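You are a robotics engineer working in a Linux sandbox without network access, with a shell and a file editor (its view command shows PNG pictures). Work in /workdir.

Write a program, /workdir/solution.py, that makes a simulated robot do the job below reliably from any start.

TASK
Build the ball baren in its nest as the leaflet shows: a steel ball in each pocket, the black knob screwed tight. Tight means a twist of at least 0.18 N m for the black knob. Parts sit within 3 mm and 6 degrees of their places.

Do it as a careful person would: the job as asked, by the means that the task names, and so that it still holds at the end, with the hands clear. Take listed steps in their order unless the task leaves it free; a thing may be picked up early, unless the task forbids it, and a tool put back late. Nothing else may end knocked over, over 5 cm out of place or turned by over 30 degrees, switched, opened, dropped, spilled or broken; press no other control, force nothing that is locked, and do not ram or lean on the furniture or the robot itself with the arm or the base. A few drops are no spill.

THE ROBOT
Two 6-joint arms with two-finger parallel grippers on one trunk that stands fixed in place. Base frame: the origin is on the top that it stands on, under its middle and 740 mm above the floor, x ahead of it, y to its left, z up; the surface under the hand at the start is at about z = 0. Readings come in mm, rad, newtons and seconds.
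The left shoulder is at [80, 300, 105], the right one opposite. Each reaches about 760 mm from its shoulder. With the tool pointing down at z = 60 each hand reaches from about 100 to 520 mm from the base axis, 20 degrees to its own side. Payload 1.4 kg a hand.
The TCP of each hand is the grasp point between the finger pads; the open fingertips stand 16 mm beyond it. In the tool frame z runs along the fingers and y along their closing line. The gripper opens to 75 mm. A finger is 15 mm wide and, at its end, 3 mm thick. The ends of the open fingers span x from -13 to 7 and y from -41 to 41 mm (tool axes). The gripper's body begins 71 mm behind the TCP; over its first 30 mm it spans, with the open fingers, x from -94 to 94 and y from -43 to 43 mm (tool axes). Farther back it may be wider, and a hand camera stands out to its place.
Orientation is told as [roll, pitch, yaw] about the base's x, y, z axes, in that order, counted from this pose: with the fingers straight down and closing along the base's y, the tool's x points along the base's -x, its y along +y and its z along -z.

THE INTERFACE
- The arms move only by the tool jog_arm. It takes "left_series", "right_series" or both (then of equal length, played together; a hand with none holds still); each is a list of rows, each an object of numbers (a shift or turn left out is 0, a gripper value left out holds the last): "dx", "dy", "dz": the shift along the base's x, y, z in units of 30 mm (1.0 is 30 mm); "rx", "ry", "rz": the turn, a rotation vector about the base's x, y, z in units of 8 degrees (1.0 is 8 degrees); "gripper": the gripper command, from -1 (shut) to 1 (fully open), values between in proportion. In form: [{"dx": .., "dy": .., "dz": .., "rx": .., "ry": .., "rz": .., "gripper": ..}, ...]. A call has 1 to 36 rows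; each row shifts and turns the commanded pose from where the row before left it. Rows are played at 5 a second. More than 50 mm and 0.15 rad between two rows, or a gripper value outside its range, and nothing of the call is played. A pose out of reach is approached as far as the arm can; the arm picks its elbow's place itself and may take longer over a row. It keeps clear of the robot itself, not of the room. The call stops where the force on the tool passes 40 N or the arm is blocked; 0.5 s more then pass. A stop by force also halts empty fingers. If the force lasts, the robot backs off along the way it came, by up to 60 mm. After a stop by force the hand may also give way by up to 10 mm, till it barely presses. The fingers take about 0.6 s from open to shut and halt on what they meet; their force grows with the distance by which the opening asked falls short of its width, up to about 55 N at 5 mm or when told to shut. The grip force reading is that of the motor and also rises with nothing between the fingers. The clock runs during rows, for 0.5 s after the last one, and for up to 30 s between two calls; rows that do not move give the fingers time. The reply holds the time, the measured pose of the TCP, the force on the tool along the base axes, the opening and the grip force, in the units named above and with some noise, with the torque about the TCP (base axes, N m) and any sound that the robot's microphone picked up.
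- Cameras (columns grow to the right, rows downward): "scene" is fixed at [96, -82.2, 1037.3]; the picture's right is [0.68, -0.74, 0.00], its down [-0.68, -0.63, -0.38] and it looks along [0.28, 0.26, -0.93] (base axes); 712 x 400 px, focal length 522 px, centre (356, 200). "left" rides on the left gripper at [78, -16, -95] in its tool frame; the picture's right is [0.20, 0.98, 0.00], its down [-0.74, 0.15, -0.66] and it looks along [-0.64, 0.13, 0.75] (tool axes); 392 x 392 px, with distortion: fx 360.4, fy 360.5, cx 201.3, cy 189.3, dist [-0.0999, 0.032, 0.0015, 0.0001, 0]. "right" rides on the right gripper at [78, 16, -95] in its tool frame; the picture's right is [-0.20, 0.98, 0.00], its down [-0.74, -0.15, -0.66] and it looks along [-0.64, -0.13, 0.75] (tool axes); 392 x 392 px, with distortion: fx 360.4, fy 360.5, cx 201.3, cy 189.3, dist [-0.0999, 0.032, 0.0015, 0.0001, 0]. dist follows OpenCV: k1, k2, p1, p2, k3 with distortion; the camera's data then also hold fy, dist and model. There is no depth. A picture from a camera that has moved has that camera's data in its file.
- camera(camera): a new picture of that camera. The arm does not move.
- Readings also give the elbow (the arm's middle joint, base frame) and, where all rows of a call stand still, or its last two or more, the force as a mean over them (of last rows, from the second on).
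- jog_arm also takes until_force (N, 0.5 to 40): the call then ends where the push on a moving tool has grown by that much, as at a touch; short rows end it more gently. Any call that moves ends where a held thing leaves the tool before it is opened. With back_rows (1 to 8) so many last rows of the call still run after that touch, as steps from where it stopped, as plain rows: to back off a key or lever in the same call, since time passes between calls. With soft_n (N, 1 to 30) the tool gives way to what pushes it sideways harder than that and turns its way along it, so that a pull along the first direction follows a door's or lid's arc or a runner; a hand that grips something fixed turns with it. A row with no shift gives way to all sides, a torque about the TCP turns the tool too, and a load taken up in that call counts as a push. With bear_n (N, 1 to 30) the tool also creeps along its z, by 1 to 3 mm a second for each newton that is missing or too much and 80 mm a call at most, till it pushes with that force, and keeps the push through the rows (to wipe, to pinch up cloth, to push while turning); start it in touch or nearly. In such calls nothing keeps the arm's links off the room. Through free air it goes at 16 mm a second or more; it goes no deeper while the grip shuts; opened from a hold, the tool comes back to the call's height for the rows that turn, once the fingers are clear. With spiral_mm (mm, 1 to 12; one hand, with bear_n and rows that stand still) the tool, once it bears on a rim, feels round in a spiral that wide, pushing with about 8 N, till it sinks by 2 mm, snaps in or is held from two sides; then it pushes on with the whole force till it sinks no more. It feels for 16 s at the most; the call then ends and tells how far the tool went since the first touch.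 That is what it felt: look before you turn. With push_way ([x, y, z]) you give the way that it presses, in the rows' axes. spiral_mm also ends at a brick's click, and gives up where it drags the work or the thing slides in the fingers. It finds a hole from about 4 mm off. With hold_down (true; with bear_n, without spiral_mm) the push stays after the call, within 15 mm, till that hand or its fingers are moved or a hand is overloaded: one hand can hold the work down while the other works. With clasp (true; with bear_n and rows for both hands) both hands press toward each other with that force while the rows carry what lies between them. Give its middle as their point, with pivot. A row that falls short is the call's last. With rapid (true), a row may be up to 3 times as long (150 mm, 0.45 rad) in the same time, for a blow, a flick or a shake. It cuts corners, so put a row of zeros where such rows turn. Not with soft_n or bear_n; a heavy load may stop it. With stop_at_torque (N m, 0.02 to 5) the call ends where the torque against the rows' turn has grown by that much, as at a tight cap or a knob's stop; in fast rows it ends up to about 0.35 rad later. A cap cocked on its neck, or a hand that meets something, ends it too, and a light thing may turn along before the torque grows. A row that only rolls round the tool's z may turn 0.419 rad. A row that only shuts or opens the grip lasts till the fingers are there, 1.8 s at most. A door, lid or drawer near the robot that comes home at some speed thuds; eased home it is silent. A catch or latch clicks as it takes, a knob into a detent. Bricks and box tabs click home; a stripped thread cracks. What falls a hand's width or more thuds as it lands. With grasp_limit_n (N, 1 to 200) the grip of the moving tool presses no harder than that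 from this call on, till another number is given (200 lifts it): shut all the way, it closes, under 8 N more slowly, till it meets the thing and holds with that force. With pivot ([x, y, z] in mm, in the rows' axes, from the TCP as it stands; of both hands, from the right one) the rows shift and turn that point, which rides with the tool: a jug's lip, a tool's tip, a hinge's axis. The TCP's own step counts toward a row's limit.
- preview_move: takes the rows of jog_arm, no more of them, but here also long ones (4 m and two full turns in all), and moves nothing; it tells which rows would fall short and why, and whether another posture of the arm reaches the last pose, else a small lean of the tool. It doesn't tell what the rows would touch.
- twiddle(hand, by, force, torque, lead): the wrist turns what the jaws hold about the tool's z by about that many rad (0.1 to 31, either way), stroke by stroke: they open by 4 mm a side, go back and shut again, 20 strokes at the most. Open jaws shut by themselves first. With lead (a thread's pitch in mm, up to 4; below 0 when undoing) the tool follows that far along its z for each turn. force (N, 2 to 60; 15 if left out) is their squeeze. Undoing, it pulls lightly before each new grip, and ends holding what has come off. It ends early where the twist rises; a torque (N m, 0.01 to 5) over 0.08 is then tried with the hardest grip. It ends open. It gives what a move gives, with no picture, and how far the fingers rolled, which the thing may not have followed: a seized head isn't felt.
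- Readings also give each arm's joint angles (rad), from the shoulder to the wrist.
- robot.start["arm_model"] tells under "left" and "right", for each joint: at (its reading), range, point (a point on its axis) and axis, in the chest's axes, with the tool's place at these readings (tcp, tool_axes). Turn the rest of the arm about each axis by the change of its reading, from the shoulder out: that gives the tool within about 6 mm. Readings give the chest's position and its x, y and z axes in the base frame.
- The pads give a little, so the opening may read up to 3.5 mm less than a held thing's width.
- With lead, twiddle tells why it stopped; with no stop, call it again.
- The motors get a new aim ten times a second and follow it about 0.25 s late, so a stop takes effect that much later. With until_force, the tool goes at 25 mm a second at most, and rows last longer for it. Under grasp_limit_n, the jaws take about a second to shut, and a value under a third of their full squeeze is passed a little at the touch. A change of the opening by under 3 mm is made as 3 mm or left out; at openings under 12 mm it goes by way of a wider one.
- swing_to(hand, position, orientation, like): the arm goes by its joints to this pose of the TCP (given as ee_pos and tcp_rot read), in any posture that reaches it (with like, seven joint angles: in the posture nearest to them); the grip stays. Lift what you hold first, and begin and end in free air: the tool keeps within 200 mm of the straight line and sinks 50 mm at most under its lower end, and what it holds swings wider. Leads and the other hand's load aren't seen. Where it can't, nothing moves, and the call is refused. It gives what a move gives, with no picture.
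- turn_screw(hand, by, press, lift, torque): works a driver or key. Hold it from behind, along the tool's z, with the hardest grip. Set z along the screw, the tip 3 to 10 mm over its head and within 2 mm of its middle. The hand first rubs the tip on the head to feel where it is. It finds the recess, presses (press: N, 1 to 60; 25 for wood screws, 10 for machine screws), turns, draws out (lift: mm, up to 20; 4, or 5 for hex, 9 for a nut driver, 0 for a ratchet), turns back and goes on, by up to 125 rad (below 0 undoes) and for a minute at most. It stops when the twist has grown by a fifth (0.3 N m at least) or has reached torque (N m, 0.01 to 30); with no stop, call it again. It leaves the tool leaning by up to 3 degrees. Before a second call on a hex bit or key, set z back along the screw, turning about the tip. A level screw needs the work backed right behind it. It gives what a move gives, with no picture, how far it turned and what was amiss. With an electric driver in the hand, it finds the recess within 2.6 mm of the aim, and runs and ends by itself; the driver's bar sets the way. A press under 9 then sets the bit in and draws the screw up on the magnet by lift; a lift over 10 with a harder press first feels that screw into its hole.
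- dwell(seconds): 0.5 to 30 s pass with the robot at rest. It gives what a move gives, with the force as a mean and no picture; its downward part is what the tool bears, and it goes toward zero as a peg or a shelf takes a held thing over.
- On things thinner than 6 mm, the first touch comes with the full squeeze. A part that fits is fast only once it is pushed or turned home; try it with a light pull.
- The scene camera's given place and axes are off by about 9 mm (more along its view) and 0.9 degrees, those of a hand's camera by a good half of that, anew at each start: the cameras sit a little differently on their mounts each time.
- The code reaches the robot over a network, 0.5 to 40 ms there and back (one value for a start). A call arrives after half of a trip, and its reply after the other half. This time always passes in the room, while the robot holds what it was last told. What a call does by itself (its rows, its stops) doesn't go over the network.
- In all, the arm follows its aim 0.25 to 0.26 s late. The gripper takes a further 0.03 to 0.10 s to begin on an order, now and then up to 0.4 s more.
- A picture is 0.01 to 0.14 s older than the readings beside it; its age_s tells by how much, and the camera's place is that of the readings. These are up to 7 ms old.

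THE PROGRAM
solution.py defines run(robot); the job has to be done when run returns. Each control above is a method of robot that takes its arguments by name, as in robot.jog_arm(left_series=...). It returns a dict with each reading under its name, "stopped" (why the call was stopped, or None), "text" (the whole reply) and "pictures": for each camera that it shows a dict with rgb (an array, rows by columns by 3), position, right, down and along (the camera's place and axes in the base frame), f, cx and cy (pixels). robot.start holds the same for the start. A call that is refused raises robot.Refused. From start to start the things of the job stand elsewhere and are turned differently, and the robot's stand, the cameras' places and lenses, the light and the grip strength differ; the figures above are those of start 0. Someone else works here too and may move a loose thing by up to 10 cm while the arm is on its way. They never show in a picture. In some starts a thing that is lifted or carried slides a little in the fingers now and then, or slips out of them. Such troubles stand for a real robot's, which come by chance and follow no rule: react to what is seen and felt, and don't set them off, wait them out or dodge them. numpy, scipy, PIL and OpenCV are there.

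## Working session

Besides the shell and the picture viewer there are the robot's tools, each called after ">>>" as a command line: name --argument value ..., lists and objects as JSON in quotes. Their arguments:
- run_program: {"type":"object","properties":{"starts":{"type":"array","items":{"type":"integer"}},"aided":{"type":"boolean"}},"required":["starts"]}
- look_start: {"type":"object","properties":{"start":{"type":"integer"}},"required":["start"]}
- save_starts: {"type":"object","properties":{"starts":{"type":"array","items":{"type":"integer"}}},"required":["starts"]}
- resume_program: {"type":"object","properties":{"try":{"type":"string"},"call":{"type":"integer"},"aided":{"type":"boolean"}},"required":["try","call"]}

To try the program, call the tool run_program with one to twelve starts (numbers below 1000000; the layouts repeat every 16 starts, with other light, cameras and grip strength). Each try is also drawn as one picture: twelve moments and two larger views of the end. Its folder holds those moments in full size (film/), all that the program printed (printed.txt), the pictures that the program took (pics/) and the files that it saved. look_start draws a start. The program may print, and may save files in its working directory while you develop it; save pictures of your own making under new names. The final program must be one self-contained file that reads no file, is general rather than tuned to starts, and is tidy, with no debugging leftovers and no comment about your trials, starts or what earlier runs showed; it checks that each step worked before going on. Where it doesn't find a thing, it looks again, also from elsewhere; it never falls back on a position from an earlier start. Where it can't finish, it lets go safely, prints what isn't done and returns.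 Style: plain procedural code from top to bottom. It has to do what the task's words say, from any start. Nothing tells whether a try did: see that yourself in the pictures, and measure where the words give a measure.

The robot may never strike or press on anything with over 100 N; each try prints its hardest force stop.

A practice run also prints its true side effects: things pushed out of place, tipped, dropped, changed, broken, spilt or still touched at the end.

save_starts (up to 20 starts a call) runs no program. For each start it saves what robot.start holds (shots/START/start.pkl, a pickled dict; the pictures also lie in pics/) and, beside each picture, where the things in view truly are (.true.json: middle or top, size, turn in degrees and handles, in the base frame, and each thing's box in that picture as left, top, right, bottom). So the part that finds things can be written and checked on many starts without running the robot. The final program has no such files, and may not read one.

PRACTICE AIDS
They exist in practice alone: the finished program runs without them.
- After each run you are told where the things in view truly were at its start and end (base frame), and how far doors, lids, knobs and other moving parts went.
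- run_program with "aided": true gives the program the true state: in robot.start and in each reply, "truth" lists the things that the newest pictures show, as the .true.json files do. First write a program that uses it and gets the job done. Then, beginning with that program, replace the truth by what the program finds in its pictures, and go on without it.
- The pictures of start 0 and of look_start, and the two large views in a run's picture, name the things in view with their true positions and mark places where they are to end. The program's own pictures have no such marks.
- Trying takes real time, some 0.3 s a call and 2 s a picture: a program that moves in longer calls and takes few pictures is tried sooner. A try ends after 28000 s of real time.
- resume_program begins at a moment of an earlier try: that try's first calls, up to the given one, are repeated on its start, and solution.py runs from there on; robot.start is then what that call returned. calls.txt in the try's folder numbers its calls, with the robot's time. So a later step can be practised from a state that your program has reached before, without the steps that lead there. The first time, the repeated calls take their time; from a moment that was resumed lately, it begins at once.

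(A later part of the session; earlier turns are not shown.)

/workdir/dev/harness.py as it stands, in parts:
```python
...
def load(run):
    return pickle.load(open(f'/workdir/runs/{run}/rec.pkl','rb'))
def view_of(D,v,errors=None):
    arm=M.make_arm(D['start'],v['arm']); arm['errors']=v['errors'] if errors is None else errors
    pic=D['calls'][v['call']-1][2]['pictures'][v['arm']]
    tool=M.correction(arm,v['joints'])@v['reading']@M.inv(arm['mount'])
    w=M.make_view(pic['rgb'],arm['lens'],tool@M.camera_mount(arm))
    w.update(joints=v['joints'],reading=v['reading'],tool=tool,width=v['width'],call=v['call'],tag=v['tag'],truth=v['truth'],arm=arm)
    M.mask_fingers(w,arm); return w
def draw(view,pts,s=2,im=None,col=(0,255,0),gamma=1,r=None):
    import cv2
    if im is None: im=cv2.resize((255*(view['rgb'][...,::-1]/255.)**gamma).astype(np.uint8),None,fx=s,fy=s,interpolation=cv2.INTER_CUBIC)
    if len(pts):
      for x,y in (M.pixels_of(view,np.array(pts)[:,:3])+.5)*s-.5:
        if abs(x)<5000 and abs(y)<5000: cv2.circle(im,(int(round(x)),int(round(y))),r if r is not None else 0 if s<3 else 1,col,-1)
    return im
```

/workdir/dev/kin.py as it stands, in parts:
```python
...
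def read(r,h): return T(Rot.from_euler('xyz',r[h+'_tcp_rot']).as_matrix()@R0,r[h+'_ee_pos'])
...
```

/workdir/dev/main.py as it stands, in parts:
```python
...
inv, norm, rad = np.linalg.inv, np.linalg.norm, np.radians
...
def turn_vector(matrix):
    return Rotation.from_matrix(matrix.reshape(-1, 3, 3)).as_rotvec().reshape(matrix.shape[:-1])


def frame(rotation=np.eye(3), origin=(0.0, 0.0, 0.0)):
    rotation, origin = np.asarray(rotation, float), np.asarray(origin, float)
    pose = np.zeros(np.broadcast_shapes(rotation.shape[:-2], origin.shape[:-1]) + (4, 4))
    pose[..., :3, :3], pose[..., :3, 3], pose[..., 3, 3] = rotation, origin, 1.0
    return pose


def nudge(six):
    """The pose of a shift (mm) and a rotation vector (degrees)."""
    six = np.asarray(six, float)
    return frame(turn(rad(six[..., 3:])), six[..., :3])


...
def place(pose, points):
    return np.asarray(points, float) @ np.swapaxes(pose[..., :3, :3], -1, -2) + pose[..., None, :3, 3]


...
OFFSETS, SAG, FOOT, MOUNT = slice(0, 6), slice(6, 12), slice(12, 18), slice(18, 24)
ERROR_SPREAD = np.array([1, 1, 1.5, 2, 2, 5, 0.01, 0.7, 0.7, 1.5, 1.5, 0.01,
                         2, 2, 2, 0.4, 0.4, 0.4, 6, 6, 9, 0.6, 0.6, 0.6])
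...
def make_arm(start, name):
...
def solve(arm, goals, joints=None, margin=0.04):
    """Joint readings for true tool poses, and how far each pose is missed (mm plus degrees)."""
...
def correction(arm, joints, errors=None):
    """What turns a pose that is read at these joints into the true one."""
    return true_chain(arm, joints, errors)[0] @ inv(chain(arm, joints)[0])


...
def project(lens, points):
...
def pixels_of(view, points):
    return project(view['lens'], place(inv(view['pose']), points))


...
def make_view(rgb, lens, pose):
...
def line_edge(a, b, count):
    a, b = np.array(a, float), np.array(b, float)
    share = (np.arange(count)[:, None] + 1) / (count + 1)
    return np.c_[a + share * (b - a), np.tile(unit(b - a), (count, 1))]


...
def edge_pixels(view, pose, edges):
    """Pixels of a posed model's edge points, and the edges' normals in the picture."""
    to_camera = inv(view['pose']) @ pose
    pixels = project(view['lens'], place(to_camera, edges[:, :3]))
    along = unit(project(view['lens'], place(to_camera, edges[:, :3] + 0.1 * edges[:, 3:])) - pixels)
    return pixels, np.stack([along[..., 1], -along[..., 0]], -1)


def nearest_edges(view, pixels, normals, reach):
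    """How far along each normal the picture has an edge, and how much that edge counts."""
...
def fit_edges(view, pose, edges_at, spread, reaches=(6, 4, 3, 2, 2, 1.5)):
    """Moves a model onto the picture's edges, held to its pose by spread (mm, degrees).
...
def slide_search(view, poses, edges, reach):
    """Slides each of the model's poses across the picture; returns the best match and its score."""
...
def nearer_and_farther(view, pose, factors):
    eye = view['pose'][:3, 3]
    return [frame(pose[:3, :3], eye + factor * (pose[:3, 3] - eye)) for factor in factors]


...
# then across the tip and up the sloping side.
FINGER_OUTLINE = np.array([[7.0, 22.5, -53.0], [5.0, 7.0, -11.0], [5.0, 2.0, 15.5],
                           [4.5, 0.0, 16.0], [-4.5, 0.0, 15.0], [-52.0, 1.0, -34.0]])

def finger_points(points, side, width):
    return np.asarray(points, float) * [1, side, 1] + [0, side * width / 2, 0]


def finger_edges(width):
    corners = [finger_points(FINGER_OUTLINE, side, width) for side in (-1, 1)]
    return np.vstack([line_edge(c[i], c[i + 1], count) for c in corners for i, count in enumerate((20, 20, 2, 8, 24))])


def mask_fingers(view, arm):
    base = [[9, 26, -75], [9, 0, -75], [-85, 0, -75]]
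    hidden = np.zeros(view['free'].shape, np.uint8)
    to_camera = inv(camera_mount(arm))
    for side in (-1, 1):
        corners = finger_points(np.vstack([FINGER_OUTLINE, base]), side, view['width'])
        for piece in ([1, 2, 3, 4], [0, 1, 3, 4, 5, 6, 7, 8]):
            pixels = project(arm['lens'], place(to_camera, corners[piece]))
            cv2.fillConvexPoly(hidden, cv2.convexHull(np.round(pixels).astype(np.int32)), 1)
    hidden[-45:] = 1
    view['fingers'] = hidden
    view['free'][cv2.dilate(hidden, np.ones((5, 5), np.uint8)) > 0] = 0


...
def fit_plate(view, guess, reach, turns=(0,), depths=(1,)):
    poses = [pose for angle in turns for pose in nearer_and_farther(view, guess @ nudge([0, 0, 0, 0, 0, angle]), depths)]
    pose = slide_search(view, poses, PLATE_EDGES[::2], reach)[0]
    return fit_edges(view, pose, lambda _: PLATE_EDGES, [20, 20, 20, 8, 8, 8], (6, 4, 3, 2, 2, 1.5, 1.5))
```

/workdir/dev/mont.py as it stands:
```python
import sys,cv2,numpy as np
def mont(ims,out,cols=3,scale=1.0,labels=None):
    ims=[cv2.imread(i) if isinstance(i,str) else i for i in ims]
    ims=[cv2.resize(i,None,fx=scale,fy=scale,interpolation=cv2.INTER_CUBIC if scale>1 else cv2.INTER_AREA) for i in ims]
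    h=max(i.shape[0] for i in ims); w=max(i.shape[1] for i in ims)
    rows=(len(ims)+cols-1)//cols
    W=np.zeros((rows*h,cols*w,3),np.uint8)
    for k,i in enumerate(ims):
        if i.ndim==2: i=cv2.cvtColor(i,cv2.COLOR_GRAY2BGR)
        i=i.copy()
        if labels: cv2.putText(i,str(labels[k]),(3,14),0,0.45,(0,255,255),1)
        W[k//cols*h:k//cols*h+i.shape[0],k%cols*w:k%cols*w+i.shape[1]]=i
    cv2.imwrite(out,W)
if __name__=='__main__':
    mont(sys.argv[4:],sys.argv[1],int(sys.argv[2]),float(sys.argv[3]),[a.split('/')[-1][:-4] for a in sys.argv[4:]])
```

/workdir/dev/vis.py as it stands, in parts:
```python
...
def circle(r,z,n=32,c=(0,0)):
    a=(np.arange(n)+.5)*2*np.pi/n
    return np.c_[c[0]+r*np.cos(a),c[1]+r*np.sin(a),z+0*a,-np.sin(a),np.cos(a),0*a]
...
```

```bash
cd /workdir/dev; cat > t9.py <<'EOF'
from harness import *
from main import *
import main as M, glob, os
from mont import mont
np.set_printoptions(precision=2)
runs=['007_start0','007_start6']+['008_start%d'%s for s in (18,21,23,25,28,30)]
A=[]
for run in runs:
    D=load(run); P=D['job']['plate']
    for h in ('left','right'):
        arm=make_arm(D['start'],h); obs=[]; V=[view_of(D,v) for v in D['views'] if v['arm']==h]
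        for v in V:
            if v['tag']!='plate': continue
            v['free'][2:-2,2:-2]=1
            pose,q=fit_plate(v,P,45,(-6,-3,0,3,6),(0.94,1,1.06))
            if q>0.6: obs.append((v['joints'],v['reading'],inv(v['pose'])@pose))
        st=np.percentile([v['rgb'] for v in V if v['width']>74],85,axis=0)
        fv=[(75,make_view(st,arm['lens'],arm['mount']))]+[(37.5*2*w/75,make_view(v['rgb'],arm['lens'],arm['mount'])) for v,w in zip([v for v in V if v['width']<74],(50,30,16))]
        E=finger_edges(75); v=fv[0][1]
        pose,s=slide_search(v,nearer_and_farther(v,frame(),np.arange(.84,1.17,.02)),E,45)
        pose,q=fit_edges(v,pose,lambda _:E,[10,10,10,1,1,1],(8,6,4,3,2,2))
        mount=inv(pose)@arm['mount']; d=inv(arm['mount'])@mount
        print(run,h,len(obs),'%.2f %.2f'%(s,q),d[:3,3],np.degrees(turn_vector(d[:3,:3])),[v['width'] for v in V if v['width']<74])
        A.append(dict(run=run,arm=arm,obs=obs,fv=fv,mount=mount,P=P))
pickle.dump(A,open('/tmp/A.pkl','wb'))
mont([draw(dict(a['fv'][0][1],pose=a['mount'],rgb=a['fv'][0][1]['rgb']),finger_edges(75),2,gamma=.6)[200:700] for a in A[:4]],'/tmp/m.png',2)
EOF
python3 t9.py
```

```text
007_start0 left 10 0.59 0.66 [ 2.53 -1.73  7.4 ] [-1.1   2.52 -0.36] [50.0, 30.0, 15.9]
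007_start0 right 10 0.78 0.66 [-1.32  0.18 -3.  ] [-1.22 -1.38  0.31] [50.0, 30.0, 15.9]
007_start6 left 10 0.75 0.71 [-1.2  -0.18 -5.41] [-1.13 -1.74 -0.27] [50.0, 30.1, 16.1]
007_start6 right 10 0.79 0.70 [-0.37  0.46 -9.41] [-0.86 -1.1   0.55] [50.0, 30.1, 16.1]
008_start18 left 10 0.68 0.67 [ 1.08 -4.85  2.21] [-0.62  1.01 -0.27] [50.1, 30.0, 16.0]
008_start18 right 10 0.71 0.68 [2.39 1.93 0.76] [-0.7  -0.03  0.2 ] [50.1, 30.0, 16.0]
008_start21 left 8 0.77 0.71 [-0.47  1.82 -6.18] [-0.84  0.29 -0.36] [50.2, 30.0, 16.0]
008_start21 right 10 0.74 0.68 [ 1.01 -0.51  2.69] [-1.14  0.01  0.1 ] [50.2, 30.0, 16.0]
008_start23 left 10 0.81 0.72 [  0.49  -2.03 -10.8 ] [-1.09  0.33 -0.58] [49.9, 30.1, 16.0]
008_start23 right 10 0.66 0.69 [ 1.22 -6.51 -3.48] [-0.44  1.21 -0.57] [49.9, 30.1, 16.0]
008_start25 left 10 0.66 0.68 [ 1.69 -0.94  0.62] [-1.33  1.55 -0.62] [50.0, 30.0, 16.0]
008_start25 right 10 0.80 0.69 [ 0.19 -0.67 -5.1 ] [-0.33  0.41  0.05] [50.0, 30.0, 16.0]
008_start28 left 10 0.71 0.68 [0.01 3.47 0.33] [-0.94  0.85  0.08] [50.0, 30.0, 16.0]
008_start28 right 10 0.66 0.67 [ 1.31 -1.21  8.29] [-0.88  0.22  0.25] [50.0, 30.0, 16.0]
008_start30 left 10 0.67 0.66 [ 1.64 -2.07  3.32] [-0.75  1.56 -0.46] [49.9, 30.0, 16.0]
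008_start30 right 10 0.65 0.65 [1.37 2.95 7.36] [-0.39 -0.6   0.54] [49.9, 30.0, 16.0]
```

```bash
cd /workdir/dev; cat > t10.py <<'EOF'
from harness import *
from main import *
import main as M
from mont import mont
np.set_printoptions(precision=2)
A=pickle.load(open('/tmp/A.pkl','rb'))
F=np.array([[7.0, 22.5, -53.0],[6,14,-32], [5.0, 7.0, -11.0], [5.0, 2.0, 15.5],[4.5, 0.0, 16.0], [-4.5, 0.0, 15.0],[-22,0,-6], [-52.0, 1.0, -34.0]]); F0=F.copy()
CN=(10,10,20,2,8,12,12)
def fe(F,w): return np.vstack([line_edge(c[i],c[i+1],n) for c in [finger_points(F,s,w) for s in(-1,1)] for i,n in enumerate(CN)])
for a in A:
    d=inv(a['arm']['mount'])@a['mount']; a['x']=np.zeros(24); a['x'][MOUNT]=np.r_[d[:3,3],np.degrees(turn_vector(d[:3,:3]))]
    a['q'],a['rd'],a['seen']=[np.array(k) for k in zip(*a['obs'])]
def plate_res(a,x):
    arm=a['arm']; E=correction(arm,a['q'],x)@a['rd']@nudge(x[MOUNT])@a['seen']
    return np.c_[E[:,:3,3]-a['P'][:3,3],np.degrees(turn_vector(E[:,:3,:3]))]
def fin_res(a,x,F):
    C=inv(a['arm']['mount']@nudge(x[MOUNT]))
    return np.concatenate([((project(a['arm']['lens'],place(C,fe(F,w)[:,:3]))-u)*n).sum(1)*k for w,u,n,k in a['ed']])
def res(a,x,F): return np.r_[(plate_res(a,x)/[.5,.5,.5,.15,.15,.15]).ravel(),fin_res(a,x,F)/1.5,x/ERROR_SPREAD]
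def prior(F): return np.r_[(F-F0).ravel()/4,(F[[0,1,6,7],2]-F0[[0,1,6,7],2])/.3]
for it,reach in enumerate((6,5,4,3,3,2,2,2,2,2)):
    H=np.zeros((24*len(A)+F.size,)*2); g=np.zeros(len(H)); o=24*len(A)
    for i,a in enumerate(A):
        a['ed']=[]
        for w,v in a['fv']:
            v['pose']=a['arm']['mount']@nudge(a['x'][MOUNT]); v['free'][-40:]=0
            u,n=edge_pixels(v,frame(),fe(F,w)); d,k=nearest_edges(v,u,n,reach)
            a['ed'].append((w,u+d[:,None]*n,n,np.sqrt(k/(1+(d/reach*2.5)**2))*(1 if w==75 else .4)))
        r=res(a,a['x'],F); Jx=np.array([(res(a,a['x']+e,F)-r)/1e-3 for e in 1e-3*np.eye(24)]+[(res(a,a['x'],F+e.reshape(F.shape))-r)/1e-3 for e in 1e-3*np.eye(F.size)]).T
        w=1/np.sqrt(1+(r/2)**2); idx=np.r_[24*i:24*i+24,o:o+F.size]
        H[np.ix_(idx,idx)]+=(Jx.T*w)@Jx; g[idx]+=(Jx.T*w)@r
    r=prior(F); Jp=np.array([(prior(F+e.reshape(F.shape))-r)/1e-3 for e in 1e-3*np.eye(F.size)]).T
    H[o:,o:]+=Jp.T@Jp; g[o:]+=Jp.T@r
    s=-np.linalg.solve(H,g); F=F+s[o:].reshape(F.shape)
    for i,a in enumerate(A): a['x']=a['x']+s[24*i:24*i+24]
print(F); print(np.sqrt(np.diag(inv(H)))[o:].reshape(F.shape)[3:6])
for a in A: print(a['run'][4:],a['arm']['name'][0],'plate',np.sqrt((plate_res(a,a['x'])**2).mean(0)),'fin %.2f'%fin_res(a,a['x'],F).std(),np.round(a['x'][OFFSETS],1),np.round(a['x'][MOUNT],1))
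X=np.array([a['x'] for a in A]); print('mean',X.mean(0)); print('sd',X.std(0))
pickle.dump((F,{(a['run'],a['arm']['name']):a['x'] for a in A}),open('/workdir/dev/cal.pkl','wb'))
mont([draw(A[i]['fv'][j][1],fe(F,A[i]['fv'][j][0]),3,gamma=.6)[300:750,100:1150] for i,j in ((0,0),(3,2))],'/tmp/m.png',1)
EOF
python3 t10.py
```

```text
[[  5.31  24.73 -52.99]
 [  5.81  15.64 -32.  ]
 [  5.65   7.63 -12.53]
 [  5.64   2.68  15.14]
 [  5.04   0.02  14.63]
 [ -5.86  -0.08  14.24]
 [-23.79   0.33  -5.88]
 [-49.8    2.33 -34.01]]
[[0.19 0.1  0.46]
 [0.38 0.13 0.49]
 [0.38 0.09 0.42]]
start0 l plate [0.53 0.77 0.28 0.13 0.08 0.12] fin 0.11 [ 0.3 -0.3  0.   0.  -0.1 -4.3] [ 8.2  0.1  6.1 -0.1  0.2  0.5]
start0 r plate [0.63 0.48 0.65 0.14 0.16 0.1 ] fin 0.12 [ 0.4 -0.   0.4 -0.8  0.9  7.1] [-4.3  1.6 -4.4 -0.4 -0.3 -0.3]
start6 l plate [0.45 0.62 0.44 0.06 0.14 0.1 ] fin 0.11 [-0.1 -1.   0.1 -2.9 -0.8  0.8] [-4.   0.7 -6.7 -0.6 -0.6 -0.4]
start6 r plate [0.54 0.5  0.31 0.13 0.17 0.09] fin 0.14 [ 0.  -0.2  0.5  2.5 -0.2  0.4] [ -2.2   2.  -10.7   0.1  -0.5   0.1]
start18 l plate [0.8  0.51 0.85 0.21 0.19 0.14] fin 0.12 [-1.  -1.2 -0.3  3.  -3.2  1. ] [ 3.5 -3.5  0.2  0.2  0.1  0.3]
start18 r plate [0.76 0.37 0.28 0.11 0.13 0.13] fin 0.11 [-0.2 -0.8  0.3 -3.1 -0.5 -3.9] [ 2.5  3.1 -0.5  0.1 -0.2 -0. ]
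start21 l plate [0.86 0.24 0.49 0.05 0.13 0.1 ] fin 0.11 [ 0.5 -0.4 -0.1 -4.   2.5 -3.2] [ 0.7  3.2 -8.  -0.  -0.1  0.1]
start21 r plate [0.62 0.63 0.29 0.13 0.13 0.15] fin 0.11 [0.5 0.3 0.2 1.8 1.9 0.6] [ 0.6  0.7  1.  -0.4  0.1 -0.1]
start23 l plate [0.42 0.38 0.44 0.1  0.08 0.09] fin 0.13 [ 0.7  0.1  0.3 -1.7  2.6  3.3] [  1.5  -0.6 -12.8  -0.3   0.   -0.2]
start23 r plate [0.6  0.5  0.26 0.07 0.08 0.12] fin 0.12 [ 0.4 -0.6  0.6 -1.2  1.3 -1.5] [ 4.4 -6.5 -4.8 -0.3 -0.1 -0.4]
start25 l plate [0.55 0.55 0.28 0.06 0.12 0.15] fin 0.10 [ 0.2 -0.8  0.5 -2.9  1.1  1.9] [ 6.2  1.  -0.9 -0.2 -0.1  0.2]
start25 r plate [0.53 0.48 0.45 0.13 0.12 0.1 ] fin 0.12 [-0.  -0.5  0.4 -0.3 -0.1  2.3] [ 0.9  0.4 -6.5  0.3  0.  -0.1]
start28 l plate [0.68 0.44 0.51 0.09 0.1  0.09] fin 0.11 [0.5 0.1 0.7 0.1 1.8 1.2] [ 1.3  5.1 -1.1  0.   0.4  0.5]
start28 r plate [0.49 0.73 0.26 0.11 0.11 0.11] fin 0.11 [ 0.3 -0.6  0.2 -0.6  1.4 -2.8] [ 0.8 -0.   6.7 -0.1  0.4 -0. ]
start30 l plate [0.66 0.43 0.49 0.12 0.07 0.09] fin 0.11 [-0.3  0.2  0.5  0.4 -0.7  0.4] [ 5.5 -0.3  1.6  0.3  0.1  0.2]
start30 r plate [0.47 0.76 0.3  0.15 0.12 0.1 ] fin 0.13 [-0.2 -0.2 -0.1 -6.2 -1.   1. ] [ 0.5  4.6  5.7  0.6 -0.4  0.1]
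mean [ 0.12 -0.37  0.27 -0.99  0.42  0.26  0.    0.37 -0.02  1.08  0.53  0.   -3.1  -0.14  0.37  0.01 -0.49  0.    1.63  0.72 -2.2  -0.05 -0.05  0.02]
sd [ 0.41  0.42  0.28  2.36  1.48  2.84  0.    0.34  0.41  0.68  1.04  0.   10.26  2.36  1.01  0.39  0.25  0.07  3.33  2.75  5.67  0.3   0.28  0.28]
```

View /tmp/m.png

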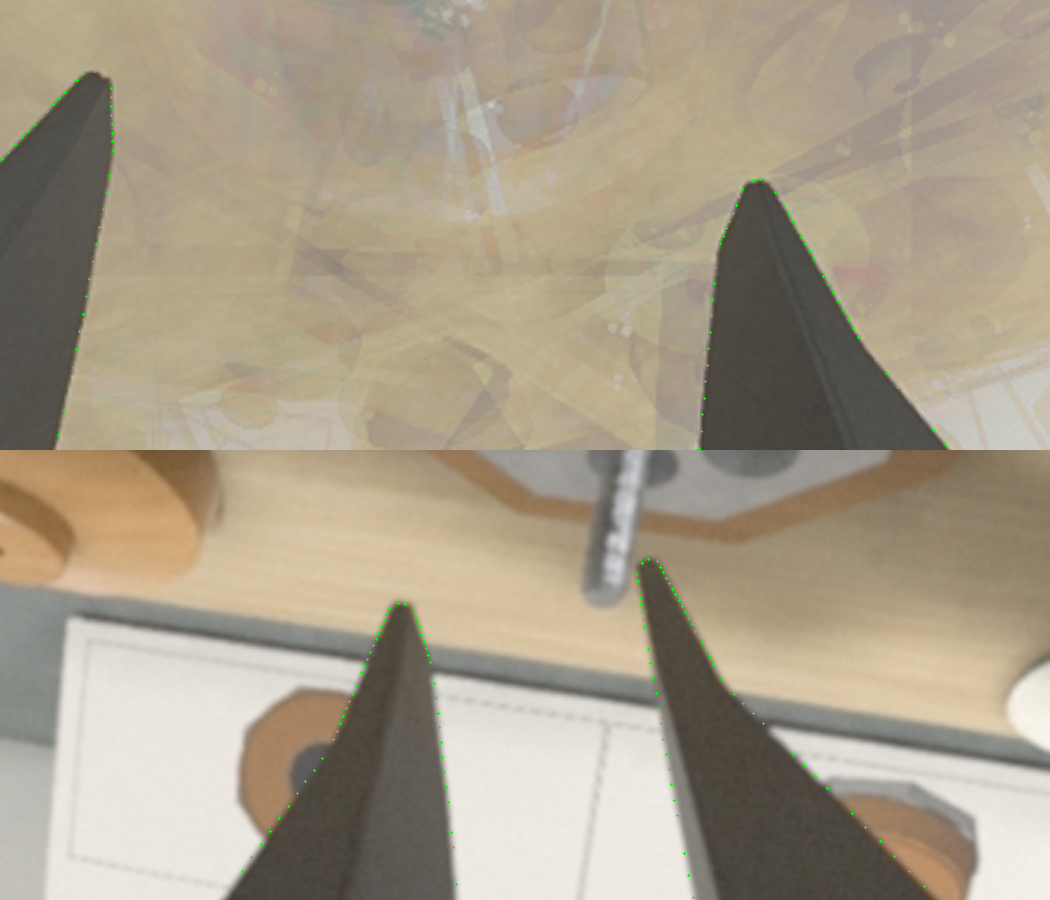

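```bash
cd /workdir/dev; python3 - <<'EOF'
s=open('main.py').read()
a=s.index("FINGER_OUTLINE = "); b=s.index("def finger_points")
s=s[:a]+'''FINGER_OUTLINE = np.array([[5.31, 24.73, -53.0], [5.81, 15.64, -32.0], [5.65, 7.63, -12.53], [5.64, 2.68, 15.14],
                           [5.04, 0.02, 14.63], [-5.86, -0.08, 14.24], [-23.79, 0.33, -5.88], [-49.8, 2.33, -34.0]])


'''+s[b:]
s=s.replace("enumerate((20, 20, 2, 8, 24))","enumerate((10, 10, 20, 2, 8, 12, 12))")
s=s.replace("([1, 2, 3, 4], [0, 1, 3, 4, 5, 6, 7, 8])","([2, 3, 4, 5], [0, 1, 2, 4, 5, 6, 7, 8, 9, 10])").replace("[[9, 26, -75], [9, 0, -75], [-85, 0, -75]]","[[6, 27, -75], [6, 0, -75], [-85, 2, -75]]")
open('main.py','w').write(s)
EOF
cat > data.py <<'EOF'
from harness import *
from main import *
from mont import mont
F,CAL=pickle.load(open('/workdir/dev/cal.pkl','rb'))
RUNS=['007_start0','007_start6']+['008_start%d'%s for s in (18,21,23,25,28,30)]
def views(pred=lambda t:True,runs=RUNS):
    for run in runs:
        D=load(run)
        for v in D['views']:
            if pred(v['tag']):
                w=view_of(D,v,CAL[run,v['arm']]); w['run']=run; w['plate']=D['job']['plate']; yield w
def crop(v,c,half,size=250,pts=(),gamma=1):
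    u=pixels_of(v,[c])[0]; r=half*v['lens']['f']/norm(v['pose'][:3,3]-c); s=size/2/r
    im=cv2.warpAffine((255*(v['rgb'][...,::-1]/255.)**gamma).astype(np.uint8),np.array([[s,0,size/2-s*u[0]],[0,s,size/2-s*u[1]]]),(size,size),flags=cv2.INTER_CUBIC)
    if len(pts):
        for x,y in (pixels_of(v,np.array(pts)[:,:3])-u)*s+size/2: cv2.circle(im,(int(round(x)),int(round(y))),1 if size>300 else 0,(0,255,0),-1)
    return im
EOF
python3 -c "
from data import *
print({k[0][4:]+k[1][0]:np.round(x[FOOT][:3]).tolist() for k,x in CAL.items()})
o={}
for v in views(lambda t:type(t)==tuple and 'ball' not in t[1]):
    n=v['tag'][1].split()[-1]
    o.setdefault(n,[]).append(crop(v,v['tag'][2],dict(disc=50,ring=32,cover=60,collar=17,knob=30)[n],250,gamma=.55 if n=='knob' else 1))
print({k:len(v) for k,v in o.items()})
mont(o['disc'][::3][:6]+o['ring'][::2][:6]+o['cover'][::2][:6]+o['collar'][::2][:6]+(o['knob'][::2]+o['knob'][1::2])[:12],'/tmp/m.png',6)
"
```

```text
{'start0l': [0.0, -2.0, 0.0], 'start0r': [-0.0, -4.0, 2.0], 'start6l': [-14.0, 1.0, -1.0], 'start6r': [11.0, -2.0, -1.0], 'start18l': [14.0, 3.0, -1.0], 'start18r': [-10.0, 3.0, 2.0], 'start21l': [-14.0, -4.0, 2.0], 'start21r': [11.0, 1.0, 1.0], 'start23l': [-7.0, 0.0, 0.0], 'start23r': [-3.0, 2.0, 1.0], 'start25l': [-13.0, 0.0, -0.0], 'start25r': [-2.0, -1.0, -1.0], 'start28l': [3.0, 0.0, 1.0], 'start28r': [-1.0, 3.0, 0.0], 'start30l': [1.0, 1.0, 1.0], 'start30r': [-26.0, -4.0, 1.0]}
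{'disc': 12, 'ring': 16, 'knob': 22, 'cover': 16, 'collar': 16}
```

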